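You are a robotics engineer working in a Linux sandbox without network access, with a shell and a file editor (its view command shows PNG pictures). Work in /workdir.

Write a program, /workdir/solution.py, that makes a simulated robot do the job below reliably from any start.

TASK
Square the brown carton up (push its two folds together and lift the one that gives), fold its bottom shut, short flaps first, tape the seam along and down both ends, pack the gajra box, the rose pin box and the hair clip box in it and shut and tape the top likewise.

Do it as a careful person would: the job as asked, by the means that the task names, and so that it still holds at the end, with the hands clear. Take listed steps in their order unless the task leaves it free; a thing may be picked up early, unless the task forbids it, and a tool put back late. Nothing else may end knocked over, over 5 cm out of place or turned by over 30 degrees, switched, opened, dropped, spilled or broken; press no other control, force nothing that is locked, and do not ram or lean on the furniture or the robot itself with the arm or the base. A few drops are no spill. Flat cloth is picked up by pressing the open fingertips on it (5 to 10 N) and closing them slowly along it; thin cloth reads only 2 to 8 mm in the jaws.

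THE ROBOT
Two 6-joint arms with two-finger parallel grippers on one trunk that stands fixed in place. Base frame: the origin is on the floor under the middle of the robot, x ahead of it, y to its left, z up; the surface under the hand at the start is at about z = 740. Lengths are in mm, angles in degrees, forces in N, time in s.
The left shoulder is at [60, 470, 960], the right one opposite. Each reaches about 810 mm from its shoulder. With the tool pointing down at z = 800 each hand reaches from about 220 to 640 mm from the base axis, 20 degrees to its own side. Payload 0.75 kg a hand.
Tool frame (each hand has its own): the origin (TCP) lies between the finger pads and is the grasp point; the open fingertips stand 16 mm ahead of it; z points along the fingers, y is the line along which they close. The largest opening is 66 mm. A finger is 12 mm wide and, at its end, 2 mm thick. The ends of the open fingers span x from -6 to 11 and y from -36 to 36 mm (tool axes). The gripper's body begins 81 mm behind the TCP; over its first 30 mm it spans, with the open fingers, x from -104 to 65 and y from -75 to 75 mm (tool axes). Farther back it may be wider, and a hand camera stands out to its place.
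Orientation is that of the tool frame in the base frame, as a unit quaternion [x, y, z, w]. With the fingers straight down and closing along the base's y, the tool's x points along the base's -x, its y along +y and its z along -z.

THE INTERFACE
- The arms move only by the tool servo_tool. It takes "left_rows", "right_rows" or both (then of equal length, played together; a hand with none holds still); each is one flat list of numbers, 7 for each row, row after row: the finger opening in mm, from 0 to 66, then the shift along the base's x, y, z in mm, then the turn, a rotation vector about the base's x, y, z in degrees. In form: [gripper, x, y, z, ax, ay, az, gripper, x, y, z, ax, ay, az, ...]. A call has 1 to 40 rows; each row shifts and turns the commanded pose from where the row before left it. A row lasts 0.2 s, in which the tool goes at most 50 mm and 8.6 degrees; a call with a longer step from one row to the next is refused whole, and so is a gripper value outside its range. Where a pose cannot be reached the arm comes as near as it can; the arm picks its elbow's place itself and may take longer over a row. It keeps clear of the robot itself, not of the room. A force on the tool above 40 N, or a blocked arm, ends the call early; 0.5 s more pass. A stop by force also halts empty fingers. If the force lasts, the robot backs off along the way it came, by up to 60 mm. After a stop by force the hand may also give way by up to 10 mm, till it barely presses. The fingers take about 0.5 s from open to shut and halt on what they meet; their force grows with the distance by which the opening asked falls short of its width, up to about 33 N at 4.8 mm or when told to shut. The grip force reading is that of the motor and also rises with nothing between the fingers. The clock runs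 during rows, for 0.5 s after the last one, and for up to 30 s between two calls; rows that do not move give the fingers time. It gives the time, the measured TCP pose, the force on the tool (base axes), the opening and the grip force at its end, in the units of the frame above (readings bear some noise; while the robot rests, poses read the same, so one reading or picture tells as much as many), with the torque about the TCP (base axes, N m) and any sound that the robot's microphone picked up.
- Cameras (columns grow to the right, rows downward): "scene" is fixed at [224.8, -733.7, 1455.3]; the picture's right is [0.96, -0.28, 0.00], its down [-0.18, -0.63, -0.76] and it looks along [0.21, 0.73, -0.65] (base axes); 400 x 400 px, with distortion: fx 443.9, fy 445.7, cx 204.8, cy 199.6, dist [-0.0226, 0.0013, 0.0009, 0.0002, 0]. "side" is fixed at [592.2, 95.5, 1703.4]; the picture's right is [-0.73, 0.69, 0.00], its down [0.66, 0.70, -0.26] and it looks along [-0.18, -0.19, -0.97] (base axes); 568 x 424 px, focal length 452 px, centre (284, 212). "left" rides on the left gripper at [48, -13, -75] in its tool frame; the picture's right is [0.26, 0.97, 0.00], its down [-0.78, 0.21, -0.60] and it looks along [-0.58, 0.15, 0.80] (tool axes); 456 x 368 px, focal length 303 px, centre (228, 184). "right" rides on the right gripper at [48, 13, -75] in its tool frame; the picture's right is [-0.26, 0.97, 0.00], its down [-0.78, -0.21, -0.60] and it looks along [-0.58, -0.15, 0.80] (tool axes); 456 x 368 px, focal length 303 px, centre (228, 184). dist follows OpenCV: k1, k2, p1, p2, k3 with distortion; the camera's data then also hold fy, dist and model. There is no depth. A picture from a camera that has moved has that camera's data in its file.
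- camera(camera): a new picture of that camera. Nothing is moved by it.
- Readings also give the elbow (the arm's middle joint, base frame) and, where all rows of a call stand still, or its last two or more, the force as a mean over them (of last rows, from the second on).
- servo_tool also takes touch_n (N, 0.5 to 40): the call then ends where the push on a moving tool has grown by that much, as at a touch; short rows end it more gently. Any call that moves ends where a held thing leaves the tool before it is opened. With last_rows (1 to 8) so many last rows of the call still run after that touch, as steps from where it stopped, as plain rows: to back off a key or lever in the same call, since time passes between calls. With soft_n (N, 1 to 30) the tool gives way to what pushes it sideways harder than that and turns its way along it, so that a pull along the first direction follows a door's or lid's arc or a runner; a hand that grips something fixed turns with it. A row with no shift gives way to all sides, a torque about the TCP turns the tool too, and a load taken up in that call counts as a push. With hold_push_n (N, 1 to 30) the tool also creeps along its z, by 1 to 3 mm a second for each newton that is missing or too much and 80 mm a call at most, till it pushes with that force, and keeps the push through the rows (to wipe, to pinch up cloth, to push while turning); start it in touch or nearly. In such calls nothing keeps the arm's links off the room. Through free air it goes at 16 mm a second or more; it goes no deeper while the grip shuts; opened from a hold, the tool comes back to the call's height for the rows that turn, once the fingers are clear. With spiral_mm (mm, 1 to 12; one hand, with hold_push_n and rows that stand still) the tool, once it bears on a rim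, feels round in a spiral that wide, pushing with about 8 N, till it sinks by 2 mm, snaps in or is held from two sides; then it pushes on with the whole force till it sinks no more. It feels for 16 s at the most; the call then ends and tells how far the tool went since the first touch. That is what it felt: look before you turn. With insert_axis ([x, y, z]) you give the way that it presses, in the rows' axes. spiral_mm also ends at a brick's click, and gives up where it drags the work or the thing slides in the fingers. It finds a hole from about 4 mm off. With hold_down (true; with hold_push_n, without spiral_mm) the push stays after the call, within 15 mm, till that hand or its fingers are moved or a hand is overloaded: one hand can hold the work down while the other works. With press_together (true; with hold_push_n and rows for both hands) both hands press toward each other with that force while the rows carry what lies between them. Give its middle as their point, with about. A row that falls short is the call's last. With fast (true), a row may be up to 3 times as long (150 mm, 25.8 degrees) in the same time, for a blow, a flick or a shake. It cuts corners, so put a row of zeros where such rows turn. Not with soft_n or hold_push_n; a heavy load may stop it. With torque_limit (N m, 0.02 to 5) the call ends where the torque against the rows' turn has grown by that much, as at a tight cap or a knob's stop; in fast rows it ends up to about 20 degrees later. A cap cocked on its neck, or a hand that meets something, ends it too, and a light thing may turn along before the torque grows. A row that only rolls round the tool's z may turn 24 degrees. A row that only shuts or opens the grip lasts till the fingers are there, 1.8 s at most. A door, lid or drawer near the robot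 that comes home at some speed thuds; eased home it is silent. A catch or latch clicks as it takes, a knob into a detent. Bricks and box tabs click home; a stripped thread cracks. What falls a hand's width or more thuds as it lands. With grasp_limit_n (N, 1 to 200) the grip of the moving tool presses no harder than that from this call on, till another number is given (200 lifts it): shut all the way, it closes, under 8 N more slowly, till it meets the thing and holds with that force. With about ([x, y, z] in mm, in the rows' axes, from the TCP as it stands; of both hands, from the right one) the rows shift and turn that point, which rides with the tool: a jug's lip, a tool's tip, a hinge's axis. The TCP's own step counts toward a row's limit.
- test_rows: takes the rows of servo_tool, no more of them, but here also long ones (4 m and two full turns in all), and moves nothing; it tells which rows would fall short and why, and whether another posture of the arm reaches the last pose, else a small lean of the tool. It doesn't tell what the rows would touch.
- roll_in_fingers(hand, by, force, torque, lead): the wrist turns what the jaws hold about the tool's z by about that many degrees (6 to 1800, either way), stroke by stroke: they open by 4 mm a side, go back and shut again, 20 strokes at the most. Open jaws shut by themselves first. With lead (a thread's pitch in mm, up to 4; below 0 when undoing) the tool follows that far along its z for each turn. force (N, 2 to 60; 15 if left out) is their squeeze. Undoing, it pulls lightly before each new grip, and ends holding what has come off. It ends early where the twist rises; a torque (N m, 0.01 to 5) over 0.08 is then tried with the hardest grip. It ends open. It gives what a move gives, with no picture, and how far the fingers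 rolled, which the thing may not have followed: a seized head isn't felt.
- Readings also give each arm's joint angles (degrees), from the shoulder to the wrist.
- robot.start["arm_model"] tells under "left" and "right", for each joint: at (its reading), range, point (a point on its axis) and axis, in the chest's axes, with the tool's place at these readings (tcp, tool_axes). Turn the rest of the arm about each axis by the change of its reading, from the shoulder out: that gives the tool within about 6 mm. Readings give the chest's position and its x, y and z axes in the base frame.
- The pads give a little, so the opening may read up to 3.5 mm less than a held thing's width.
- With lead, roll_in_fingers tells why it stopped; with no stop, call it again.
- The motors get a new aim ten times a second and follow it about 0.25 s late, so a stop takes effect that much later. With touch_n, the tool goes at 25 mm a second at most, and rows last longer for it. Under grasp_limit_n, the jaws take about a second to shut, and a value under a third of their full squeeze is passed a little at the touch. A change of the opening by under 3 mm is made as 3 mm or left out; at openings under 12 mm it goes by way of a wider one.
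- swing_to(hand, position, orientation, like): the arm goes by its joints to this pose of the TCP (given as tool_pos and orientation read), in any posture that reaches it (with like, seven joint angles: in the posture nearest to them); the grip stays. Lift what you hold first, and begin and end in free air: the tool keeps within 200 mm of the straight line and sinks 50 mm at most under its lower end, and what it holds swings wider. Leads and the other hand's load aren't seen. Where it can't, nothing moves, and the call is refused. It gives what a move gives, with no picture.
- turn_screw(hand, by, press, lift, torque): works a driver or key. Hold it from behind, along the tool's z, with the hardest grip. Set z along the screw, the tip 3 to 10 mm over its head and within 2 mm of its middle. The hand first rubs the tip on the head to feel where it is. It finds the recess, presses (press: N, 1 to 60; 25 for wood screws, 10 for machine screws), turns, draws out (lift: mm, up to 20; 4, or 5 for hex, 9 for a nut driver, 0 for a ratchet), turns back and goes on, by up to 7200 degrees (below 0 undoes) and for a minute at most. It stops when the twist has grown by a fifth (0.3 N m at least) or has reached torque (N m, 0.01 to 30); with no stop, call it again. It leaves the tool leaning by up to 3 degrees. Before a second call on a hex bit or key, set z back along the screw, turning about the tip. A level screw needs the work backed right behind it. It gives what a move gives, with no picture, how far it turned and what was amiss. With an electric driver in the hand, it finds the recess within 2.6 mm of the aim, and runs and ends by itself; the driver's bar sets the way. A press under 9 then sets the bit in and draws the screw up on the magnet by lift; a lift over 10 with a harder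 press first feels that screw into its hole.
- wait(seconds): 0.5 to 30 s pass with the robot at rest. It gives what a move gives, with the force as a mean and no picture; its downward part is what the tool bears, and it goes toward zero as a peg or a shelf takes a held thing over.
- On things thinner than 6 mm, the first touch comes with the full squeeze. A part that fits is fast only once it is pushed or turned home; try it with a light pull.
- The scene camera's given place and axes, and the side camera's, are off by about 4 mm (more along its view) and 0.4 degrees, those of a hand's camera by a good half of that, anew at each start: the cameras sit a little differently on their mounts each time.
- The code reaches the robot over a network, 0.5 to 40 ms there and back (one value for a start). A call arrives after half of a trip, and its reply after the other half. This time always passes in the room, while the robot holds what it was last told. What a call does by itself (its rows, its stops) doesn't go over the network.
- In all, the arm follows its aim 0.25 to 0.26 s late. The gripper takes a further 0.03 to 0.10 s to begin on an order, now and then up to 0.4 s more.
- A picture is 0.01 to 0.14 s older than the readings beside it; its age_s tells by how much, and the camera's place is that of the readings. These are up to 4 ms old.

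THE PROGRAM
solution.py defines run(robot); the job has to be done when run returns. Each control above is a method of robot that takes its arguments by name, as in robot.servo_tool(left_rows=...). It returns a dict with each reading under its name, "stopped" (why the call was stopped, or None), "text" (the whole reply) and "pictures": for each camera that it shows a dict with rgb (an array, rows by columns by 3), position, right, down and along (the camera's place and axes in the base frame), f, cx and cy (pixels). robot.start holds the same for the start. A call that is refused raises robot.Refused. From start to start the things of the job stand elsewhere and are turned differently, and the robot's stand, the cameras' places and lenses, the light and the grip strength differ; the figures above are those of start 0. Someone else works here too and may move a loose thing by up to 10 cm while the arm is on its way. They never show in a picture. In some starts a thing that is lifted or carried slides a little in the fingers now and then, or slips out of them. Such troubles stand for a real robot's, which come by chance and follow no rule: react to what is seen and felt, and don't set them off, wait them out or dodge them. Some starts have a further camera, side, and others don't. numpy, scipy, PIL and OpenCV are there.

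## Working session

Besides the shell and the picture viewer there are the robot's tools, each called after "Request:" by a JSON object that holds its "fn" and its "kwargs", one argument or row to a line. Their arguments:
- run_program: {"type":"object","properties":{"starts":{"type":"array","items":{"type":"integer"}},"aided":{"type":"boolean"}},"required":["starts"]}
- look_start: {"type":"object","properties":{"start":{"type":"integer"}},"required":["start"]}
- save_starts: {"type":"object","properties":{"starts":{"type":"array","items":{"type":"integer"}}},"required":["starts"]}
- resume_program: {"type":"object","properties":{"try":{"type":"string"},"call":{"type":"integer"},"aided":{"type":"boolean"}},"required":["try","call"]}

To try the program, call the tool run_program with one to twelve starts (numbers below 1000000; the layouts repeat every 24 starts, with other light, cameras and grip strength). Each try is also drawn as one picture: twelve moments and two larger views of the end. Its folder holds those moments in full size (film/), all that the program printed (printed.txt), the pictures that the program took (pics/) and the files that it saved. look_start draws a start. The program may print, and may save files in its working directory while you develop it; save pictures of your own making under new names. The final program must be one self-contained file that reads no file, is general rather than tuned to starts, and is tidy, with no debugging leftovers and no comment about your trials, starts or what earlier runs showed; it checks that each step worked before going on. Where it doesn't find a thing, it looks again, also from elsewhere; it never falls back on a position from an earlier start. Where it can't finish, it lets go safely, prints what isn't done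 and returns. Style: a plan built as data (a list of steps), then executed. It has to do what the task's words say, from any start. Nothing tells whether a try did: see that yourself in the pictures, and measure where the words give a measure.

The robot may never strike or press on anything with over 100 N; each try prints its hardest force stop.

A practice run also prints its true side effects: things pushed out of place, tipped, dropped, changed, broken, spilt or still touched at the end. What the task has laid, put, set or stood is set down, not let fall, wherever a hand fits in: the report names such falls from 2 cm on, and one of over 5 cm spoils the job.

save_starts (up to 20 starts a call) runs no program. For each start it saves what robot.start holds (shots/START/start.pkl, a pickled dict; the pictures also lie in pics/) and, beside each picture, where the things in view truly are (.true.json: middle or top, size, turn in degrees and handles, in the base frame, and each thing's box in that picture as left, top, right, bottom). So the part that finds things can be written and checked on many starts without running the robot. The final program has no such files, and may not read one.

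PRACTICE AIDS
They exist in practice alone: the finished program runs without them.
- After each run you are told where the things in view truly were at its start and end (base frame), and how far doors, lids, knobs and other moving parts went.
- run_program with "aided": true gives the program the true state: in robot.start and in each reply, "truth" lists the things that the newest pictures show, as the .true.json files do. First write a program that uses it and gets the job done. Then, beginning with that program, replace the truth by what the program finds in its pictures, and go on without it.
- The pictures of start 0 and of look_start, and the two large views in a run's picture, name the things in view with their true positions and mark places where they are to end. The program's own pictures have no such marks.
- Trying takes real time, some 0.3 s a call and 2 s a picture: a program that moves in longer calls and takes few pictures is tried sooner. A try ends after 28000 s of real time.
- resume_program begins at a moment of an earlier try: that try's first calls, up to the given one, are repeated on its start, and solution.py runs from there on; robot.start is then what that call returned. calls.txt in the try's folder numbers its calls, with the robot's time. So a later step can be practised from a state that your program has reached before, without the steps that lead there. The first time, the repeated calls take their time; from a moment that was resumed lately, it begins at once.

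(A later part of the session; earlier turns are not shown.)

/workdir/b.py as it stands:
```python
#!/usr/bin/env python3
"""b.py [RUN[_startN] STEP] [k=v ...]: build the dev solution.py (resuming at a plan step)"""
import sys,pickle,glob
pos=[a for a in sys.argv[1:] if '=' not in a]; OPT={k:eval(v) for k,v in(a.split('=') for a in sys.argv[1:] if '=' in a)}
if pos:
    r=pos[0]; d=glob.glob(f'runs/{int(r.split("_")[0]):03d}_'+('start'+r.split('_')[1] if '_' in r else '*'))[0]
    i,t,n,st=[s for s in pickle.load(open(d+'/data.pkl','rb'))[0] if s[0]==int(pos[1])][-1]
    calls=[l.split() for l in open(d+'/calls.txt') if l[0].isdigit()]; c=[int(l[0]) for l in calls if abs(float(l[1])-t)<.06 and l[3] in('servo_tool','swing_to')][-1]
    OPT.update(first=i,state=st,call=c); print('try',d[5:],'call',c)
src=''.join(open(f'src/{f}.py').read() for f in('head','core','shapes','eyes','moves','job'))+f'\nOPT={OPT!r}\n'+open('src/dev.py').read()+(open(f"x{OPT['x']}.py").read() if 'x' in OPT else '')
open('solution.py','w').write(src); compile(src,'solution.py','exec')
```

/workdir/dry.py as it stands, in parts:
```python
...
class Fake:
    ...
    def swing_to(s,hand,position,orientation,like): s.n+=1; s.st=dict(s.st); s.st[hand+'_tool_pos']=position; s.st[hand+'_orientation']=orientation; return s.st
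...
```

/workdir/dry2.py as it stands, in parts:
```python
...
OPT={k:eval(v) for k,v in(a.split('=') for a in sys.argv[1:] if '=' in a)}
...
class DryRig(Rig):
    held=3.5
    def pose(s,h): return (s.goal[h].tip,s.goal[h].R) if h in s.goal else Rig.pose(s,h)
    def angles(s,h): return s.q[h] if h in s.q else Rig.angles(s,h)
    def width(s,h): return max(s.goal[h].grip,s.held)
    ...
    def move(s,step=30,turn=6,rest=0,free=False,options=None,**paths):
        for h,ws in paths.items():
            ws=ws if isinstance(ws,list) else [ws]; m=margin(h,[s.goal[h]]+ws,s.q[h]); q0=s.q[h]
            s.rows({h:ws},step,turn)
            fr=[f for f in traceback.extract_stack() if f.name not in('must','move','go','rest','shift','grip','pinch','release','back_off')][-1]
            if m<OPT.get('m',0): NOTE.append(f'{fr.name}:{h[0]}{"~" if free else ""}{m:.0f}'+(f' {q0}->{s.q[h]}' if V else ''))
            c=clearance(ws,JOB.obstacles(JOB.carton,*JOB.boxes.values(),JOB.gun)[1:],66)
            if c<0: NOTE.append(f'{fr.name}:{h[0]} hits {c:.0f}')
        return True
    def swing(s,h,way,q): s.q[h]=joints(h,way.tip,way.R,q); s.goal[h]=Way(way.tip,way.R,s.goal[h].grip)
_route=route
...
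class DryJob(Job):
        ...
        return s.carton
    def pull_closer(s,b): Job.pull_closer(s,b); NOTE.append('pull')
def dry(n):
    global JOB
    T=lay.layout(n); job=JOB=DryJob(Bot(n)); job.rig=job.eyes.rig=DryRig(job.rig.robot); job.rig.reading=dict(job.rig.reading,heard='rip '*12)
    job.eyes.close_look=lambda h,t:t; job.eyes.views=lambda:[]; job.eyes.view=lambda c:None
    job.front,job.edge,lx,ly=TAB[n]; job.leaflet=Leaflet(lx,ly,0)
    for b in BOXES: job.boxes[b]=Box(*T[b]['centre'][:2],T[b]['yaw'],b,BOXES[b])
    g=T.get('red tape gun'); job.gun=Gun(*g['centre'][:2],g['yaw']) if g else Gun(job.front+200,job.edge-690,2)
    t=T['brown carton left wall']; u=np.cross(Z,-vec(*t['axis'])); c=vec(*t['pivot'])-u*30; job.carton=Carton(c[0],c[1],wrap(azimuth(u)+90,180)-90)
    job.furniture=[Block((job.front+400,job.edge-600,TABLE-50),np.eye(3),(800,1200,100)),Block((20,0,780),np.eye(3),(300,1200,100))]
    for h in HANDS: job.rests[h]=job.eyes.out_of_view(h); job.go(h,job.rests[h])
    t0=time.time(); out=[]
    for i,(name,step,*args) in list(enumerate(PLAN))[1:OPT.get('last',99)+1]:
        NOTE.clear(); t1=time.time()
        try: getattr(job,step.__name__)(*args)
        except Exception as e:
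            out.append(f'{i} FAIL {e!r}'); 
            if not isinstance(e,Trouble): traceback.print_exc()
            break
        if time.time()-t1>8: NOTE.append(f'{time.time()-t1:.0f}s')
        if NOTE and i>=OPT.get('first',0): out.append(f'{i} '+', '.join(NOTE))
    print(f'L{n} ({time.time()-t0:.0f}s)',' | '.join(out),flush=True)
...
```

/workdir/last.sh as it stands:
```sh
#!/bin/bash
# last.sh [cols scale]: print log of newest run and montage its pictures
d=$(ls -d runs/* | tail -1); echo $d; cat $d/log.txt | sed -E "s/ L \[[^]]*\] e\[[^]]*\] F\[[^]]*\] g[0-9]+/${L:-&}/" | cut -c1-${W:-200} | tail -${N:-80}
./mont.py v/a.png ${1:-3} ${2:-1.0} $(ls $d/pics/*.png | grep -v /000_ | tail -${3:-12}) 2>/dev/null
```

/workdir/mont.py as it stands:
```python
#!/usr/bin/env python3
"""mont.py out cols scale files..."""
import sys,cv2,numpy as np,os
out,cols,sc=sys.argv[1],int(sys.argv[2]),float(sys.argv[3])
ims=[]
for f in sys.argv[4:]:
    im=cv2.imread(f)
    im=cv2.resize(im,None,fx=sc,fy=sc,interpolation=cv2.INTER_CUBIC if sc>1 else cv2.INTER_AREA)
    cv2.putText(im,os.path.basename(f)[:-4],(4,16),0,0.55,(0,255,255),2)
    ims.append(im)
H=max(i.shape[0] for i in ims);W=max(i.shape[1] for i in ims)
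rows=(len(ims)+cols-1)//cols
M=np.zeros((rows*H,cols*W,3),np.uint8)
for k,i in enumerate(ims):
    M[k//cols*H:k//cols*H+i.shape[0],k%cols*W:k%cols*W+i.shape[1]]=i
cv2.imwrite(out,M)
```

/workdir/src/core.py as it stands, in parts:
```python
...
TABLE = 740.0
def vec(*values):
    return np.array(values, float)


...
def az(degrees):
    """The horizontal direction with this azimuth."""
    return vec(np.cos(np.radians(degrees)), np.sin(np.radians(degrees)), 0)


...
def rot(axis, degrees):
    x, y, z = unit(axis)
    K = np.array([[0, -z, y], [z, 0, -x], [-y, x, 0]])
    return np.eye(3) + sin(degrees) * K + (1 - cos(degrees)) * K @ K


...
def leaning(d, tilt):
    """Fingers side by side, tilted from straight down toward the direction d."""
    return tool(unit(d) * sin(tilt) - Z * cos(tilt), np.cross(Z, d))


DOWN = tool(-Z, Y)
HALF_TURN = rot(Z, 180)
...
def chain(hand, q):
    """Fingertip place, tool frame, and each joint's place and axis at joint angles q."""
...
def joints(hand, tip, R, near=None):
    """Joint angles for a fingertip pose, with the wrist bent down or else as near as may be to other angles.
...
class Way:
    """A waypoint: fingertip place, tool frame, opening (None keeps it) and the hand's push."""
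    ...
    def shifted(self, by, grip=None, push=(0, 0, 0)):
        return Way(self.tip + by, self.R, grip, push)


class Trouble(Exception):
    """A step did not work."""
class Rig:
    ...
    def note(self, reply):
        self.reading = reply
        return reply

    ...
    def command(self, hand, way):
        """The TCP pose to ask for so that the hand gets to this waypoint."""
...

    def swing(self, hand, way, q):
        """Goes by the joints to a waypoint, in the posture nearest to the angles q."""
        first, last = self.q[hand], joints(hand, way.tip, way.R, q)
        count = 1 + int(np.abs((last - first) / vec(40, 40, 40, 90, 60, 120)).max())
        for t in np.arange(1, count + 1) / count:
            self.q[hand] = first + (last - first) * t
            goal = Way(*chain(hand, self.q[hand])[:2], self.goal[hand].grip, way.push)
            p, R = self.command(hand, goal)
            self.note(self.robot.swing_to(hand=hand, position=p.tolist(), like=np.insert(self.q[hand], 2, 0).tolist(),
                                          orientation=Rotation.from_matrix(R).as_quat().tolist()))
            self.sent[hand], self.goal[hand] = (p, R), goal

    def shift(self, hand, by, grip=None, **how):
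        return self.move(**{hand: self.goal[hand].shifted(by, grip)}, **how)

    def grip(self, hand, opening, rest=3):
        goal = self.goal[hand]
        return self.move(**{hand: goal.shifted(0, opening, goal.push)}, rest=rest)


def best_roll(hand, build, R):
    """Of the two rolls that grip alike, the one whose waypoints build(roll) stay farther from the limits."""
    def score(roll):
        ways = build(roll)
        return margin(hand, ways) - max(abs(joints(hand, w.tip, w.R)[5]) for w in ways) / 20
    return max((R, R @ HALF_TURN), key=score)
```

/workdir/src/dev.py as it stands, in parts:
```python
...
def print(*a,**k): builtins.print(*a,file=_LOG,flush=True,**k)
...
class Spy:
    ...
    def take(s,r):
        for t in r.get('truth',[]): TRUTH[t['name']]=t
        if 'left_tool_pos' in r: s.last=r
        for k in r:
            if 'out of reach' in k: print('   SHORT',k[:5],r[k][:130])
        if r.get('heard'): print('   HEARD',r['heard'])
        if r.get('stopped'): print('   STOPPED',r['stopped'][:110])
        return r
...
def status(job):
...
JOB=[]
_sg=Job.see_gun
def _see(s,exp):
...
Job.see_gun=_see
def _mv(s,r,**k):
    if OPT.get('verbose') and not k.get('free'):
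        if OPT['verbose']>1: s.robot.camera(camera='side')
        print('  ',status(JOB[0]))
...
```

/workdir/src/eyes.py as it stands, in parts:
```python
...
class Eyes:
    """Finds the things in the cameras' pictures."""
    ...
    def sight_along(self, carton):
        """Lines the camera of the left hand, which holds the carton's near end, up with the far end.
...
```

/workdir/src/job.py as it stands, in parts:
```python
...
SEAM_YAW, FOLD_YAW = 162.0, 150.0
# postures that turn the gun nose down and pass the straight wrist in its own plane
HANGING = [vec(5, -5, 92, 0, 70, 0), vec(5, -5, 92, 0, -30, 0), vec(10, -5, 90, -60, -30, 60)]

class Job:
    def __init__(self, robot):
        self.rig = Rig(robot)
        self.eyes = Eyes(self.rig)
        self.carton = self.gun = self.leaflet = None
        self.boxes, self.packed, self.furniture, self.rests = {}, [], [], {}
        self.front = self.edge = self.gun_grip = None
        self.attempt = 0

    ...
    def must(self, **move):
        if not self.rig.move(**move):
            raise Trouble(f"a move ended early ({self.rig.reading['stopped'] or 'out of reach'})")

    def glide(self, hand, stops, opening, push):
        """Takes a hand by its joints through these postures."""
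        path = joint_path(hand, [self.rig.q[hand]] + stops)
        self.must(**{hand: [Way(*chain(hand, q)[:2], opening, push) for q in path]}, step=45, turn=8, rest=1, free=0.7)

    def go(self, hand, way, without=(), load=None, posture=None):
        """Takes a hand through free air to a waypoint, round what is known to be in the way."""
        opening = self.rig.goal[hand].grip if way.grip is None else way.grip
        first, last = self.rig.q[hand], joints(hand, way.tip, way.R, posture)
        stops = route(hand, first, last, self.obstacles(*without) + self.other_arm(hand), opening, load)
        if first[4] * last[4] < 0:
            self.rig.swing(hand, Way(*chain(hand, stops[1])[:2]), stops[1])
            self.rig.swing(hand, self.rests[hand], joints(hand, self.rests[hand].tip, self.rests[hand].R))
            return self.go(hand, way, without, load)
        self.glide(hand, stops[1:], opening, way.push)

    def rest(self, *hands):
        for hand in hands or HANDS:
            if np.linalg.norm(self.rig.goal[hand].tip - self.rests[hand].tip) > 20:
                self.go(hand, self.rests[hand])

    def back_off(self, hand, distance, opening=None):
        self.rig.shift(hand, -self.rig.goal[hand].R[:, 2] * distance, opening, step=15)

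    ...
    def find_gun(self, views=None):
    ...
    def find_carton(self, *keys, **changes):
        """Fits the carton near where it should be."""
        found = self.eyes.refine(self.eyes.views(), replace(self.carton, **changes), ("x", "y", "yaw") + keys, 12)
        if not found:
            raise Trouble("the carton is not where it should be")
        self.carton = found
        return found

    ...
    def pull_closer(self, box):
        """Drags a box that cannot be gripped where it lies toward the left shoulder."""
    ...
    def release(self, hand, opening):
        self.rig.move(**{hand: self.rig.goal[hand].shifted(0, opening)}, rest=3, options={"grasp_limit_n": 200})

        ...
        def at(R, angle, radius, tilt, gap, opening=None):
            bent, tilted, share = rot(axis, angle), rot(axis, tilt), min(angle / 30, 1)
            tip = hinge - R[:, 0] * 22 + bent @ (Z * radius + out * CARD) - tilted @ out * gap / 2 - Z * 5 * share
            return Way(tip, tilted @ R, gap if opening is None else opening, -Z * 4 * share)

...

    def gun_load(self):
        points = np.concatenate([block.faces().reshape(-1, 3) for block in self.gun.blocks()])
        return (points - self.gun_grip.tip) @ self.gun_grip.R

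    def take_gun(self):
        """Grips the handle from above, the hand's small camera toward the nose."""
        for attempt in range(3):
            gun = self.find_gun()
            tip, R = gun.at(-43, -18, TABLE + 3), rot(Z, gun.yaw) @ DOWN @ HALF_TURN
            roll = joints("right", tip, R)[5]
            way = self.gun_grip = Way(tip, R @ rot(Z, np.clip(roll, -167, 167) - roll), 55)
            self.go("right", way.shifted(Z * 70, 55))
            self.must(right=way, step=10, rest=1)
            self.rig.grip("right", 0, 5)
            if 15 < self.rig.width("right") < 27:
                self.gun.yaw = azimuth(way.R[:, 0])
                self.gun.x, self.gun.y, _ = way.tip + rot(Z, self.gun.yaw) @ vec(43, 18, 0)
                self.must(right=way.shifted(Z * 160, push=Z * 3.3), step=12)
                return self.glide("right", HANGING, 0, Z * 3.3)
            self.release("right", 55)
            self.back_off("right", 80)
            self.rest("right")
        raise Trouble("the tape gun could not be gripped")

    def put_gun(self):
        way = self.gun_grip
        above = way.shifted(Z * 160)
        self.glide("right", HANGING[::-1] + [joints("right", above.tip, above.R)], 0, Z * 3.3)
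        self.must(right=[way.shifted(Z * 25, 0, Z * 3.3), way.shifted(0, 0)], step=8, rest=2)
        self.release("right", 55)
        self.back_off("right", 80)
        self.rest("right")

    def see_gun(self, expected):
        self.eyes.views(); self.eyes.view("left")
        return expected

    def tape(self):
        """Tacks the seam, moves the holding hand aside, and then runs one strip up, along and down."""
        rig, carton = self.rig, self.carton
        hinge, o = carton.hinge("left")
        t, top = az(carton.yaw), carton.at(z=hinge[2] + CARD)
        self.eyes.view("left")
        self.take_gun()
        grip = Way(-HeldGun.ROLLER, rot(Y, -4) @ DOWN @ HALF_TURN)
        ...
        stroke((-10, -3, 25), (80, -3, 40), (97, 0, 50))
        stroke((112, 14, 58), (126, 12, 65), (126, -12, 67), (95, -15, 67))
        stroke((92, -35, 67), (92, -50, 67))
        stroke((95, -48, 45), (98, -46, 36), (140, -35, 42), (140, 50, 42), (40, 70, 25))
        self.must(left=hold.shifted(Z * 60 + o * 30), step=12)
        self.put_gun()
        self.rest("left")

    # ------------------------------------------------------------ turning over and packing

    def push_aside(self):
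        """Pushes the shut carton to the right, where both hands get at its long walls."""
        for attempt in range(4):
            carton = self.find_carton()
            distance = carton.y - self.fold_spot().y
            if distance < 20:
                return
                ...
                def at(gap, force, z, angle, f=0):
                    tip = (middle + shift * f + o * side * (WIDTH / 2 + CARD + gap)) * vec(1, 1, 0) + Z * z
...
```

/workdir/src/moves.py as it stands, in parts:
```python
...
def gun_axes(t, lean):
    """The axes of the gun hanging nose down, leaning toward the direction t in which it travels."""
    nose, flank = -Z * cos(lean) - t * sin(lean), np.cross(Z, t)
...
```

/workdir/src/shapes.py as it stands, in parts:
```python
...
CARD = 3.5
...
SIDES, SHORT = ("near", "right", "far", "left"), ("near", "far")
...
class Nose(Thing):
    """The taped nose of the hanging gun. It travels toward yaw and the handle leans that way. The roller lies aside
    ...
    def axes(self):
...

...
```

View /workdir/v/a.png

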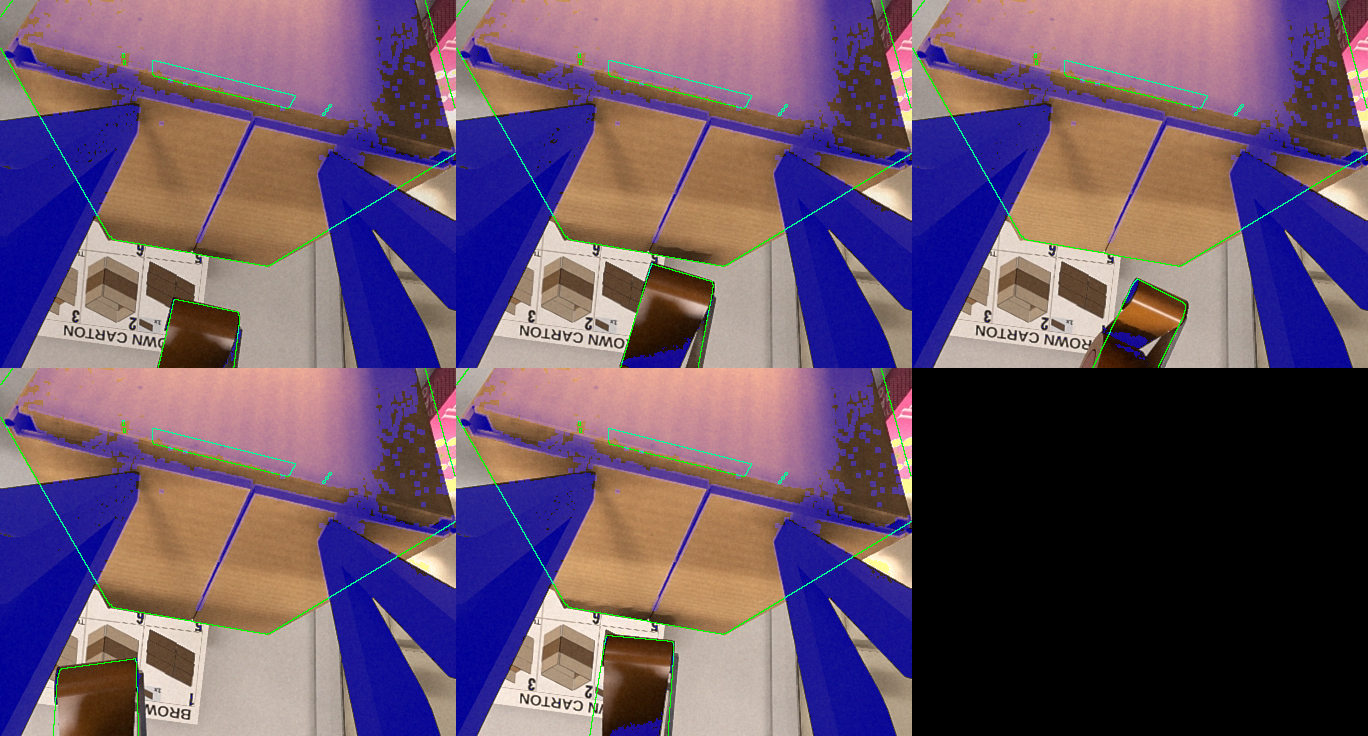

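```bash
cd /workdir; python3 - <<'E'
s=open('src/job.py').read()
a=s.index('    def gun_load(self):'); b=s.index('    # ------------------------------------------------------------ turning over')
s=s[:a]+'''    def take_gun(self):
        """Grips the handle from above, the hand's small camera toward the nose, and lets the gun hang."""
        for attempt in range(4):
            gun = self.find_gun()
            tip, R = gun.at(-43, -18, TABLE + 3), rot(Z, gun.yaw) @ DOWN @ HALF_TURN
            roll = joints("right", tip, R)[5]
            way = self.gun_grip = Way(tip, R @ rot(Z, np.clip(roll, -167, 167) - roll), 55)
            self.go("right", way.shifted(Z * 70, 55))
            if not self.still_there(gun):
                self.rest("right")
                continue
            self.must(right=way, step=10, rest=1)
            self.rig.grip("right", 0, 5)
            if self.holds_gun():
                self.rig.move(right=way.shifted(Z * 160, push=GUN_WEIGHT), step=12)
            if self.holds_gun():
                self.glide("right", TURNING[:2], 0, GUN_WEIGHT)
                self.rig.swing("right", TURNING[2], GUN_WEIGHT)
                return self.glide("right", TURNING[3:], 0, GUN_WEIGHT)
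            self.release("right", 55)
            self.back_off("right", 80)
            self.rest("right")
        raise Trouble("the tape gun could not be gripped")

    def still_there(self, thing):
        return True

    def holds_gun(self):
        return 14 < self.rig.width("right") < 28

    def put_gun(self):
        way = self.gun_grip
        above = way.shifted(Z * 160)
        self.glide("right", TURNING[:1:-1], 0, GUN_WEIGHT)
        self.rig.swing("right", TURNING[1], GUN_WEIGHT)
        self.glide("right", [TURNING[0], joints("right", above.tip, above.R)], 0, GUN_WEIGHT)
        self.must(right=[way.shifted(Z * 25, 0, GUN_WEIGHT), way.shifted(0, 0)], step=8, rest=2)
        self.release("right", 55)
        self.back_off("right", 80)
        self.rest("right")

    def roller(self, along, height, lean, offset=0):
        """The waypoint that puts the gun's roller over the seam, along and above its middle."""
        carton, G = self.carton, gun_axes(az(self.carton.yaw), lean)
        place = carton.at(along, 0, carton.hinge("left")[0][2] + CARD + height) + offset
        return Way(place + G @ self.gun_hold.tip, G @ self.gun_hold.R, 0, GUN_WEIGHT)

    def aim_gun(self, find):
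        """The gun pivots in the fingers, so where its roller is has to be seen."""
        for height in (45, 32, 32, 32):
            way = self.roller(-70, height, 15)
            self.must(right=way, step=12, turn=4, rest=1, free=0.7)
            expected = Nose(*self.carton.at(-70)[:2], self.carton.yaw, self.carton.hinge("left")[0][2] + CARD + height, 15)
            nose = find(expected)
            if nose:
                G = nose.axes()
                self.gun_hold = Way(G.T @ (way.tip - nose.at(0, nose.aside, nose.z)), G.T @ way.R)
                if height < 40 and max(abs(nose.aside), abs(nose.swing), abs(nose.z - expected.z)) < 8:
                    return
        raise Trouble("the gun's roller does not get over the seam")

    def stroke(self, steps):
        """Rolls the gun along, pressing deeper where the arm does not feel the card or no tape is heard to unroll.
        Returns how often it was heard."""
        t, rips = az(self.carton.yaw), 0
        normals, depths = {"far": -t, "top": Z, "near": t}, {"far": 0, "top": 0, "near": 0, None: 0}
        for along, height, lean, side, due in steps:
            for attempt in range(4):
                offset = -Z * depths["top"] - (normals[side] * depths[side] if side in SHORT else 0)
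                self.must(right=self.roller(along, height, lean, offset), step=6 if side else 9, turn=3.5)
                rips += self.rig.reading.get("heard", "").count("rip")
                if not side:
                    break
                lack = (10 if side == "top" else 17) - (self.rig.pose("right")[0] - self.rig.goal["right"].tip) @ normals[side]
                silent = due and rips < due
                depths[side] = np.clip(depths[side] + np.clip(lack, 5 if silent else -5, 8), -12, 24)
                if lack < 5 and not silent:
                    break
            if due:
                rips = max(rips, 0)
        return rips

    def tape(self):
        """Tacks the seam, moves the holding hand aside, and then runs one strip up, along and down."""
        rig = self.rig
        find = self.eyes.sight_along(self.carton)
        self.take_gun()
        self.gun_hold = Way(vec(-192, 44, -28), rot(Z, -6) @ DOWN @ HALF_TURN)
        ready = self.roller(-70, 60, 15)
        self.glide("right", [joints("right", ready.tip, ready.R, TURNING[3])], 0, GUN_WEIGHT)
        self.aim_gun(find)
        if self.stroke(TACK) < 2:
            raise Trouble("the tape does not stick")
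        self.must(left=rig.goal["left"].shifted(Z * 50), step=12)
        hinge, o = self.carton.hinge("left")
        hold = Way(hinge + Z * CARD - o * 18, leaning(-o, 52), 50, -Z * 12)
        self.go("left", hold.shifted(Z * 40 + o * 15, 50))
        self.must(left=hold, step=6, rest=2)
        for attempt in range(3):
            self.find_carton()
            if self.stroke(STRIP) >= 14:
                break
        self.must(left=hold.shifted(Z * 60 + o * 30), step=12)
        self.put_gun()
        self.rest("left")

'''+s[b:]
a=s.index('# postures that turn'); b=s.index('class Job')
s=s[:a]+'''GUN_WEIGHT = Z * 3.3
# postures of the right arm that turn the gun nose down and pass the straight wrist
TURNING = [vec(5, -5, 92, 0, 70, 0), vec(5, -5, 92, 0, 22, 0), vec(5, -5, 92, 0, -22, 0), vec(10, -5, 90, -60, -26, 60)]
# the roller's way: along the seam, above it, the gun's lean, the side it presses on, and the rips due by then
TACK = [(-70, 0, 15, "top", 1), (-40, 0, 18, "top", 0), (-10, 0, 20, "top", 0), (-10, 45, 20, None, 0)]
STRIP = [(-145, 45, -15, None, 0), (-145, -34, -22, None, 0),
         (-86, -36, -22, "far", 0), (-86, -20, -20, "far", 1), (-88, 0, -15, "far", 2),
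         (-96, 14, -10, None, 0), (-102, 24, -5, None, 0), (-92, 20, 5, None, 0),
         (-90, 0, 12, "top", 3), (-50, 0, 18, "top", 0), (-10, 0, 24, "top", 0), (25, 0, 30, "top", 0),
         (55, 0, 35, "top", 0), (78, 0, 40, "top", 0), (94, 0, 46, "top", 12),
         (112, 16, 56, None, 0), (126, 14, 65, None, 0), (126, -14, 67, None, 0),
         (94, -16, 67, "near", 13), (94, -44, 67, "near", 14),
         (96, -46, 45, None, 0), (98, -44, 36, None, 0), (140, -35, 42, None, 0), (140, 55, 42, None, 0), (40, 70, 25, None, 0)]


'''+s[b:]
s=s.replace('''            if due:
                rips = max(rips, 0)
''','')
s=s.replace("self.front = self.edge = self.gun_grip = None","self.front = self.edge = self.gun_grip = self.gun_hold = None")
a=s.index("        if first[4] * last[4] < 0:"); b=s.index('        self.glide(hand, stops[1:]')
s=s[:a]+s[b:]
s=s.replace('''    def go(self, hand, way, without=(), load=None, posture=None):''','''    def go(self, hand, way, without=(), load=None):''').replace("joints(hand, way.tip, way.R, posture)","joints(hand, way.tip, way.R)")
s=s.replace('''        first, last = self.rig.q[hand], joints(hand, way.tip, way.R)
''','''        if self.rig.q[hand][4] < 0:
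            self.rig.swing(hand, self.rig.q[hand] * vec(1, 1, 1, 0, 0, 0) + vec(0, -20, 0, 0, 40, 0))
        first, last = self.rig.q[hand], joints(hand, way.tip, way.R)
''')
open('src/job.py','w').write(s)
s=open('src/core.py').read()
a=s.index('    def swing(self'); b=s.index('    def shift(self')
s=s[:a]+'''    def swing(self, hand, q, push=(0, 0, 0)):
        """Goes by the joints to a posture; unlike a move, this can pass the straight wrist."""
        self.q[hand], goal = q, Way(*chain(hand, q)[:2], self.goal[hand].grip, push)
        p, R = self.command(hand, goal)
        self.note(self.robot.swing_to(hand=hand, position=p.tolist(), like=np.insert(q, 2, 0).tolist(),
                                      orientation=Rotation.from_matrix(R).as_quat().tolist()))
        self.sent[hand], self.goal[hand] = (p, R), goal

'''+s[b:]
a=s.index('\n\ndef best_roll'); s=s[:a]
open('src/core.py','w').write(s)
s=open('src/dev.py').read()
a=s.index('_sg=Job.see_gun'); b=s.index('def _mv(')
s=s[:a]+'''_sa=Eyes.sight_along
def _sight(s,c):
    f=_sa(s,c)
    def g(n):
        r=f(n); print('  nose',r and f'{r.aside:.0f},{r.z-n.z:.0f} sw{r.swing:.0f}',status(JOB[0]).split(' T ')[-1]); return r
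    return g
Eyes.sight_along=_sight
'''+s[b:]
s=s.replace("        if r.get('heard'): print('   HEARD',r['heard'])","        if r.get('heard'): print('   HEARD',r['heard'].replace(', ',' '))")
open('src/dev.py','w').write(s)
s=open('dry2.py').read()
s=s.replace("def swing(s,h,way,q): s.q[h]=joints(h,way.tip,way.R,q); s.goal[h]=Way(way.tip,way.R,s.goal[h].grip)","def swing(s,h,q,push=0): s.q[h]=q; s.goal[h]=Way(*chain(h,q)[:2],s.goal[h].grip)")
s=s.replace("job.eyes.view=lambda c:None","job.eyes.view=lambda c:None; job.eyes.sight_along=lambda c:(lambda n:replace(n,swing=OPT.get('sw',0)*(n.z>c.hinge('left')[0][2]+44),aside=3.3*OPT.get('sw',0)*(n.z>c.hinge('left')[0][2]+44)))")
s=s.replace("    def pose(s,h): return (s.goal[h].tip,s.goal[h].R)","    def pose(s,h): return (s.goal[h].tip,s.goal[h].R)")
s=s.replace("    def pull_closer(s,b)","    def stroke(s,steps):\n        for a,h,l,*_ in steps: s.rig.move(right=s.roller(a,h,l))\n        return 14\n    def pull_closer(s,b)")
s=s.replace("'must','move','go',","'must','move','go','glide',")
open('dry2.py','w').write(s)
E
./b.py 73 8 last=8 verbose=2
```

```text
try 073_start1 call 170
```

Request:
{"fn": "resume_program", "kwargs": {
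  "try": "073_start1",
  "call": 170,
  "aided": true
}}

```text
start 1: the program ran to its end; ended at 684 s after 360 calls; force stops 0; side effects: none; picture: runs/077_start1/film.png
truly, at the start (base frame, mm): brown carton middle [399.0, -132.0, 742.0], turned -96.0 degrees; gajra box middle [331.0, 94.0, 758.0], turned -87.0 degrees; brown carton inside top [360.0, -128.0, 813.0], turned -96.0 degrees; rose pin box middle [476.0, 47.0, 755.0], turned -46.0 degrees; hair clip box middle [611.0, 98.0, 757.0], turned 100.0 degrees; brown carton back wall middle [385.0, -271.0, 751.0], turned to 178.0 degrees (shut 90.0, open 0.0); brown carton back bottom flap middle [304.0, -263.0, 751.0], turned to 0.0 degrees (shut 90.0, open 0.0); brown carton right bottom flap middle [305.0, -293.0, 744.0], turned to -0.0 degrees (shut 90.0, open 0.0); brown carton front bottom flap middle [318.0, -124.0, 742.0], turned to 0.0 degrees (shut 90.0, open 0.0); brown carton left wall middle [402.0, -102.0, 748.0], turned to 2.0 degrees (shut 90.0, open 0.0); brown carton left bottom flap middle [325.0, -94.0, 748.0], turned to 0.0 degrees (shut 90.0, open 0.0); brown carton back top flap middle [466.0, -279.0, 751.0], turned to 0.0 degrees (shut 90.0, open 0.0); brown carton front top flap middle [480.0, -140.0, 742.0], turned to 0.0 degrees (shut 90.0, open 0.0); brown carton left top flap middle [479.0, -110.0, 748.0], turned to 0.0 degrees (shut 90.0, open 0.0); red tape gun middle [471.0, -481.0, 769.0], turned 2.0 degrees; carton leaflet middle [741.0, -231.0, 873.0], turned -89.0 degrees
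truly, at the end (base frame, mm): brown carton middle [272.0, -49.0, 856.0], turned -17.0 degrees; gajra box middle [321.0, 153.0, 758.0], turned -180.0 degrees; brown carton inside top [293.0, 19.0, 896.0], turned -17.0 degrees; rose pin box middle [461.0, 154.0, 755.0], turned 0.0 degrees; hair clip box middle [611.0, 98.0, 757.0], turned 100.0 degrees; brown carton back wall middle [315.0, 88.0, 856.0], turned to 90.6 degrees (shut 90.0, open 0.0); brown carton back bottom flap middle [305.0, 54.0, 902.0], turned to 90.3 degrees (shut 90.0, open 0.0); silk kerchief middle [463.0, -741.0, 765.0], its own corners [[355.0, -760.0, 804.0], [375.0, -645.0, 740.0], [603.0, -779.0, 741.0], [513.0, -865.0, 776.0]], 27% lying open; brown carton left bottom flap middle [230.0, 38.0, 898.0], turned to 90.0 degrees (shut 90.0, open 0.0); brown carton left wall middle [196.0, 49.0, 856.0], turned to 89.4 degrees (shut 90.0, open 0.0); red tape gun middle [531.0, -464.0, 769.0], turned 15.0 degrees; brown carton back top flap middle [315.0, 87.0, 775.0], turned to 1.7 degrees (shut 90.0, open 0.0); brown carton right bottom flap middle [357.0, 0.0, 898.0], turned to 90.0 degrees (shut 90.0, open 0.0); brown carton front bottom flap middle [283.0, -15.0, 902.0], turned to 90.0 degrees (shut 90.0, open 0.0)
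truly, parts that move: brown carton back wall turns from 90 (shut) to 0 (open) degrees: 178 at the start, 90.6 to 178 on the way, 90.6 at the end; brown carton back bottom flap turns from 90 (shut) to 0 (open) degrees: 0 at the start, 0 to 90.3 on the way, 90.3 at the end; brown carton right bottom flap turns from 90 (shut) to 0 (open) degrees: -0 at the start, -0 to 90 on the way, 90 at the end; brown carton front bottom flap turns from 90 (shut) to 0 (open) degrees: 0 at the start, 0 to 90.3 on the way, 90 at the end; brown carton left wall turns from 90 (shut) to 0 (open) degrees: 2 at the start, 2 to 89.4 on the way, 89.4 at the end; brown carton left bottom flap turns from 90 (shut) to 0 (open) degrees: 0 at the start, 0 to 90 on the way, 90 at the end; brown carton back top flap turns from 90 (shut) to 0 (open) degrees: 0 at the start, 0 to 3.5 on the way, 1.7 at the end; brown carton front top flap turns from 90 (shut) to 0 (open) degrees: 0 at the start, -2 to 0.1 on the way, -0.8 at the end
```

```bash
cd /workdir; L=' ' W=230 ./last.sh | sed -E 's/ T [-0-9,]+ sh[0-9]+ f90,90,90,90//; s/ g(19|20) / /; s/\]  R/] R/'
```

```text
runs/077_start1
   [553|389] L[367 42 911] e[-1 0 6] F[-1 1 20] g50 lag27 R[94 80 991] e[-5 2 10] F[-1 2 0] g21 roller[11. 21. 10.] lean78 sw16 tw-16 rel[ 4. -7. -15.]
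   [554|391] L[367 42 911] e[-1 0 6] F[-1 0 20] g50 lag27 R[102 78 991] e[-6 1 10] F[-2 3 1] g21 roller[2. 22. 10.] lean78 sw16 tw-16 rel[ 4. -6. -15.]
   [556|393] L[367 42 911] e[-1 0 6] F[-2 1 20] g50 lag27 R[102 77 964] e[-6 1 10] F[-1 0 4] g24 roller[-5. 28. 11.] lean86 sw18 tw-18 rel[ 3. -8. -22.]
   [557|395] L[367 42 911] e[-1 0 6] F[-1 1 20] g50 lag27 R[102 77 964] e[-6 1 10] F[-1 0 4] g24 roller[-5. 28. 11.] lean86 sw18 tw-18 rel[ 3. -8. -22.]
   [557|397] L[367 42 911] e[-1 0 6] F[-2 1 20] g50 lag27 R[102 77 963] e[-6 1 10] F[-1 0 5] g24 roller[-5. 28. 9.] lean86 sw18 tw-18 rel[ 3. -8. -21.]
   [558|399] L[367 42 911] e[-1 0 6] F[-1 1 20] g50 lag27 R[102 77 963] e[-6 1 10] F[-1 0 4] g24 roller[-5. 28. 9.] lean86 sw18 tw-18 rel[ 3. -8. -21.]
   [560|401] L[367 42 911] e[-1 0 6] F[-1 1 20] g50 lag27 R[131 69 1024] e[-5 0 20] F[0 1 6] g27 roller[-13. 34. 11.] lean70 sw18 tw-17 rel[ 3. -8. -26.]
   [562|403] L[369 43 912] e[1 1 7] F[2 2 20] g50 lag27 R[148 64 1048] e[-12 2 28] F[-4 0 8] g28 roller[-15. 36. 11.] lean62 sw19 tw-17 rel[ 4. -8. -27.]
   [564|405] L[367 42 911] e[-1 0 6] F[-1 2 20] g50 lag27 R[102 79 1035] e[0 1 15] F[2 -3 4] g28 roller[21. 26. 11.] lean67 sw16 tw-15 rel[ 3. -7. -28.]
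   [566|407] L[367 42 911] e[-1 0 6] F[-1 2 21] g50 lag27 R[101 79 1106] e[-1 1 -4] F[1 0 -7] lag34 roller[81. 16. 12.] lean42 sw14 tw-15 rel[5. -8. -7.]
   [570|409] L[367 42 911] e[-1 0 6] F[-1 1 20] g50 lag27 R[251 39 1140] e[-1 1 -6] F[-1 0 -5] lag34 roller[-7. 22. 14.] lean24 sw13 tw-14 rel[6. -8. -7.]
  carton 292,15,162 sh88 f90,90,90,90 err -2,-1,1
   [578|413] L[367 42 912] e[-1 0 7] F[0 1 22] g50 lag27 R[523 -45 1127] e[-1 -3 0] F[-4 -2 -5] roller[-131. 16. 6.] lean-15 sw7 tw0 rel[1. -4. -5.]
   [580|415] L[367 42 912] e[-1 0 7] F[-1 2 21] g50 lag27 R[542 -49 1036] e[-1 0 1] F[1 0 -2] roller[-127. 18. -73.] lean-22 sw8 tw1 rel[1. -4. -5.]
   [583|417] L[367 42 912] e[-1 0 7] F[0 1 22] g50 lag27 R[501 -44 1030] e[14 -13 -2] F[7 0 -6] g21 lag37 roller[-115. 18. -91.] lean-14 sw9 tw4 rel[-0. -5. -12.]
   [584|419] L[367 42 912] e[-1 0 7] F[-1 1 22] g50 lag27 R[494 -39 1046] e[11 -11 -6] F[5 0 -6] g21 lag38 roller[-117. 17. -80.] lean-11 sw8 tw3 rel[ 0. -5. -13.]
   [585|421] L[367 42 912] e[-1 0 7] F[-1 0 20] g50 lag27 R[492 -40 1047] e[14 -13 -5] F[7 0 -4] g21 lag38 roller[-114. 17. -78.] lean-11 sw9 tw3 rel[-0. -5. -13.]
   [586|423] L[367 42 912] e[-1 0 7] F[-2 1 21] g50 lag27 R[488 -39 1047] e[15 -13 -5] F[8 0 -5] g21 lag39 roller[-116. 16. -80.] lean-10 sw8 tw3 rel[ 0. -5. -14.]
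   [586|425] L[367 42 912] e[-1 0 7] F[-2 0 21] g50 lag27 R[483 -37 1048] e[15 -13 -4] F[7 1 -4] g22 lag38 roller[-116. 18. -80.] lean-9 sw9 tw3 rel[ 0. -5. -15.]
   [588|427] L[367 42 912] e[-1 0 7] F[0 1 22] g50 lag27 R[465 -30 1075] e[14 -11 -7] F[7 0 -5] g22 lag38 roller[-116. 16. -60.] lean-3 sw8 tw1 rel[ 1. -5. -16.]
   [589|429] L[367 42 912] e[-1 0 7] F[-1 1 21] g50 lag27 R[462 -30 1075] e[16 -13 -6] F[8 1 -4] g22 lag39 roller[-114. 16. -59.] lean-4 sw8 tw2 rel[ 1. -6. -15.]
   [590|431] L[367 42 912] e[-1 0 7] F[-1 1 21] g50 lag27 R[462 -30 1075] e[15 -13 -6] F[7 0 -5] g22 lag39 roller[-116. 15. -60.] lean-3 sw8 tw2 rel[ 0. -6. -16.]
   [591|433] L[367 42 912] e[-1 0 7] F[-1 1 21] g50 lag27 R[462 -30 1075] e[15 -13 -6] F[7 0 -5] g22 lag39 roller[-116. 15. -60.] lean-3 sw8 tw2 rel[ 0. -6. -16.]
   [592|435] L[367 42 912] e[-1 0 7] F[-1 0 20] g50 lag27 R[466 -26 1096] e[4 -3 -6] F[1 0 -6] g21 lag40 roller[-117. 16. -40.] lean-3 sw8 tw-2 rel[ 2. -4. -12.]
   [593|437] L[367 42 912] e[-1 0 7] F[-1 0 21] g50 lag27 R[456 -21 1112] e[4 -2 -6] F[2 -2 -6] lag40 roller[-117. 17. -27.] lean-1 sw7 tw-2 rel[ 2. -4. -10.]
   [594|439] L[367 42 912] e[-1 0 7] F[-1 1 21] g50 lag27 R[418 -10 1115] e[7 -4 -8] F[6 2 -5] lag35 roller[-116. 13. -27.] lean8 sw7 tw-6 rel[4. -4. -9.]
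   [596|441] L[367 42 912] e[-1 0 7] F[-1 0 20] g50 lag27 R[394 -2 1100] e[8 -4 -4] F[5 2 -4] lag32 roller[-117. 15. -40.] lean15 sw8 tw-6 rel[4. -4. -9.]
   [597|443] L[367 42 912] e[-1 0 7] F[-1 2 20] g50 lag27 R[391 -3 1099] e[6 -5 2] F[2 0 0] roller[-118. 16. -41.] lean16 sw9 tw-6 rel[4. -5. -9.]
   [598|445] L[367 42 912] e[-1 0 7] F[0 0 20] g50 lag27 R[392 -3 1091] e[7 -5 2] F[3 -1 -2] roller[-119. 16. -49.] lean16 sw8 tw-5 rel[3. -4. -8.]
   [599|447] L[367 42 912] e[-1 0 7] F[-1 1 21] g50 lag27 R[393 -3 1084] e[8 -6 3] F[3 0 -1] roller[-120. 17. -56.] lean16 sw9 tw-6 rel[4. -4. -9.]
   [602|449] L[367 42 912] e[-1 0 7] F[-1 0 22] g50 lag27 R[353 9 1076] e[25 -13 -4] F[9 1 -4] g21 lag40 roller[-128. 14. -51.] lean29 sw8 tw-3 rel[ 2. -6. -15.]
   [603|451] L[367 42 912] e[-1 0 7] F[-1 1 21] g50 lag27 R[353 9 1076] e[25 -13 -4] F[9 1 -5] g21 lag40 roller[-128. 14. -51.] lean29 sw8 tw-3 rel[ 2. -6. -15.]
   [604|453] L[367 42 912] e[-1 0 7] F[-1 1 21] g50 lag27 R[353 9 1076] e[25 -13 -4] F[8 0 -5] g21 lag40 roller[-128. 14. -51.] lean29 sw8 tw-3 rel[ 2. -6. -15.]
   [604|455] L[367 42 912] e[-1 0 7] F[-1 1 21] g50 lag27 R[353 9 1076] e[25 -13 -4] F[8 0 -5] g21 lag40 roller[-128. 14. -51.] lean29 sw8 tw-3 rel[ 2. -6. -15.]
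   [607|457] L[367 42 912] e[-1 0 7] F[-1 1 21] g50 lag27 R[297 29 1079] e[27 -11 2] F[9 1 -4] g24 lag37 roller[-121. 15. -22.] lean43 sw8 tw-3 rel[ 1. -5. -22.]
   [608|459] L[367 42 912] e[-1 0 7] F[-1 1 21] g50 lag27 R[297 29 1079] e[26 -11 2] F[8 1 -4] g24 lag36 roller[-121. 15. -22.] lean43 sw8 tw-3 rel[ 1. -5. -22.]
   [609|461] L[367 42 912] e[-1 0 7] F[-1 1 20] g50 lag27 R[297 29 1079] e[26 -11 2] F[8 0 -3] g24 lag36 roller[-121. 15. -22.] lean43 sw8 tw-3 rel[ 1. -5. -22.]
   [609|463] L[367 42 912] e[-1 0 7] F[-1 1 21] g50 lag27 R[297 29 1079] e[26 -11 2] F[8 0 -3] g24 lag36 roller[-121. 15. -22.] lean43 sw8 tw-4 rel[ 1. -5. -22.]
   HEARD rip rip
   [612|465] L[367 42 911] e[-1 0 6] F[-2 0 20] g50 lag27 R[239 48 1075] e[22 -9 4] F[5 -2 0] g27 lag30 roller[-105. 1. 8.] lean56 sw5 tw-4 rel[ 3. -3. -28.]
   [613|467] L[367 42 911] e[-1 0 6] F[-1 1 20] g50 lag27 R[239 48 1075] e[21 -9 4] F[6 -2 0] g27 lag30 roller[-105. 1. 8.] lean56 sw5 tw-4 rel[ 3. -3. -28.]
   [614|469] L[367 42 911] e[-1 0 6] F[-1 1 20] g50 lag27 R[239 48 1075] e[21 -9 4] F[6 -2 0] g27 lag30 roller[-105. 1. 8.] lean56 sw5 tw-4 rel[ 3. -3. -28.]
   [614|471] L[367 42 911] e[-1 0 6] F[-1 1 20] g50 lag27 R[239 48 1075] e[21 -9 4] F[6 -1 0] g27 lag30 roller[-105. 1. 8.] lean56 sw5 tw-4 rel[ 3. -3. -28.]
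   HEARD rip rip
   [616|473] L[367 42 911] e[-1 0 6] F[-1 0 20] g50 lag27 R[174 71 1071] e[0 0 6] F[0 -3 1] g27 roller[-43. 13. 12.] lean58 sw8 tw-6 rel[ 2. -4. -27.]
   [618|475] L[367 42 911] e[-1 0 6] F[-1 1 21] g50 lag27 R[137 84 1064] e[0 1 6] F[1 -3 0] g26 roller[-11. 12. 11.] lean60 sw8 tw-6 rel[ 2. -3. -25.]
   [620|477] L[367 42 911] e[-1 0 6] F[-1 0 20] g50 lag27 R[104 93 1053] e[0 0 6] F[1 -3 0] g24 roller[13. 6. 11.] lean63 sw7 tw-6 rel[ 2. -2. -22.]
   [621|479] L[367 42 911] e[-1 0 6] F[-1 1 21] g50 lag27 R[104 94 1054] e[-1 0 6] F[1 -3 0] g24 roller[15. 8. 11.] lean63 sw7 tw-6 rel[ 2. -3. -22.]
   [622|481] L[367 42 911] e[-1 0 6] F[-1 1 21] g50 lag27 R[104 94 1054] e[-1 0 6] F[0 -2 0] g24 roller[15. 8. 11.] lean63 sw7 tw-6 rel[ 2. -3. -22.]
   [623|483] L[367 42 911] e[-1 0 6] F[-1 1 21] g50 lag27 R[104 94 1054] e[-1 0 6] F[0 -3 0] g24 roller[15. 8. 11.] lean63 sw7 tw-6 rel[ 2. -3. -22.]
   [624|485] L[367 42 911] e[-1 0 6] F[0 1 20] g50 lag27 R[ 61 108 1047] e[0 0 5] F[1 -3 0] g21 roller[54. -1. 10.] lean65 sw5 tw-5 rel[ 3. -1. -13.]
   HEARD snap
   [626|487] L[367 42 911] e[-1 0 6] F[-1 2 21] g50 lag27 R[ 28 119 1024] e[0 0 7] F[1 -2 0] roller[74. -2. 10.] lean71 sw5 tw-5 rel[ 3. -1. -11.]
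   HEARD rip
   [627|489] L[367 42 911] e[-1 0 6] F[0 1 20] g50 lag27 R[18 122 996] e[-6 2 13] F[0 -3 2] g21 roller[72. 1. 11.] lean79 sw6 tw-6 rel[ 3. -1. -15.]
   HEARD rip
   [629|491] L[367 42 911] e[-1 0 6] F[-1 1 21] g50 lag27 R[49 112 991] e[-5 2 10] F[-2 2 1] g22 roller[38. 4. 10.] lean80 sw6 tw-6 rel[ 2. -1. -16.]
   HEARD rip
   [630|493] L[367 42 911] e[-1 0 6] F[0 1 20] g50 lag27 R[57 109 991] e[-5 1 9] F[-2 3 2] g22 roller[29. 4. 10.] lean80 sw6 tw-6 rel[ 2. -1. -16.]
   [631|495] L[367 42 911] e[-1 0 6] F[-1 1 21] g50 lag27 R[64 106 991] e[-5 1 9] F[0 3 1] g22 roller[22. 5. 10.] lean80 sw7 tw-7 rel[ 2. -2. -16.]
   HEARD rip
   [632|497] L[367 42 911] e[-1 0 6] F[-1 1 20] g50 lag27 R[72 105 990] e[-5 2 9] F[-1 4 1] g22 roller[13. 4. 12.] lean80 sw6 tw-6 rel[ 2. -1. -16.]
   [634|499] L[367 42 911] e[-1 0 6] F[0 0 20] g50 lag27 R[74 105 965] e[-4 2 11] F[-1 0 4] g24 roller[5. 9. 11.] lean86 sw7 tw-7 rel[ 2. -3. -22.]
   [634|501] L[367 42 911] e[-1 0 6] F[-1 1 20] g50 lag27 R[74 105 964] e[-4 2 11] F[-1 0 4] g24 roller[5. 9. 11.] lean86 sw7 tw-7 rel[ 2. -3. -22.]
   [635|503] L[367 42 911] e[-1 0 6] F[-1 1 19] g50 lag27 R[74 105 964] e[-4 2 11] F[-1 0 4] g24 roller[5. 8. 8.] lean86 sw7 tw-7 rel[ 2. -3. -21.]
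   [636|505] L[367 42 911] e[-1 0 6] F[-1 0 20] g50 lag27 R[74 105 964] e[-4 2 11] F[-1 0 4] g24 roller[5. 8. 8.] lean86 sw7 tw-7 rel[ 2. -3. -21.]
   HEARD rip
   [638|507] L[367 42 911] e[-1 0 6] F[-1 1 19] g50 lag27 R[100 95 1024] e[-5 2 21] F[0 2 5] g28 roller[-4. 16. 11.] lean72 sw8 tw-7 rel[ 1. -3. -28.]
   [639|509] L[367 42 911] e[-1 0 6] F[0 1 19] g50 lag27 R[120 88 1050] e[-10 2 30] F[-3 1 10] g29 roller[-10. 21. 12.] lean66 sw10 tw-8 rel[ 2. -3. -30.]
   [641|511] L[367 42 911] e[-1 0 6] F[0 2 22] g50 lag27 R[ 71 107 1035] e[0 3 15] F[2 -3 4] g29 roller[32. 17. 12.] lean69 sw8 tw-7 rel[ 1. -4. -30.]
   [644|513] L[367 41 911] e[-1 0 6] F[-2 1 22] g50 lag27 R[ 72 105 1111] e[0 1 1] F[2 1 -4] lag31 roller[91. 14. 11.] lean46 sw8 tw-7 rel[3. -4. -9.]
   HEARD snap
   [648|515] L[367 41 911] e[-1 0 6] F[-1 1 21] g50 lag27 R[218 57 1151] e[-1 0 5] F[0 1 -1] roller[10. 16. 12.] lean27 sw9 tw-7 rel[4. -4. -8.]
   [650|517] L[372 69 964] e[1 -3 -1] F[0 -1 -1] g50 R[218 57 1151] e[-1 1 5] F[0 1 -1] roller[10. 16. 12.] lean27 sw9 tw-7 rel[4. -4. -8.]
   [669|522] L[372 69 965] e[0 -2 0] F[0 0 -2] g50 R[425 -500 742] e[-2 -3 -1] F[0 -1 0] g16
   [671|524] L[372 69 965] e[0 -2 0] F[0 -1 -2] g50 R[423 -500 741] e[-4 -3 -2] F[-1 0 1] g55
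   [673|526] L[372 69 965] e[0 -2 0] F[1 -1 -3] g50 R[425 -500 822] e[-2 -3 -1] F[0 0 -1] g55
!! FAILED PicklingError("Can't pickle <class '<run_path>.View'>: import of module '<run_path>' failed") ['run:1610']
[684|530]
real 516s
```

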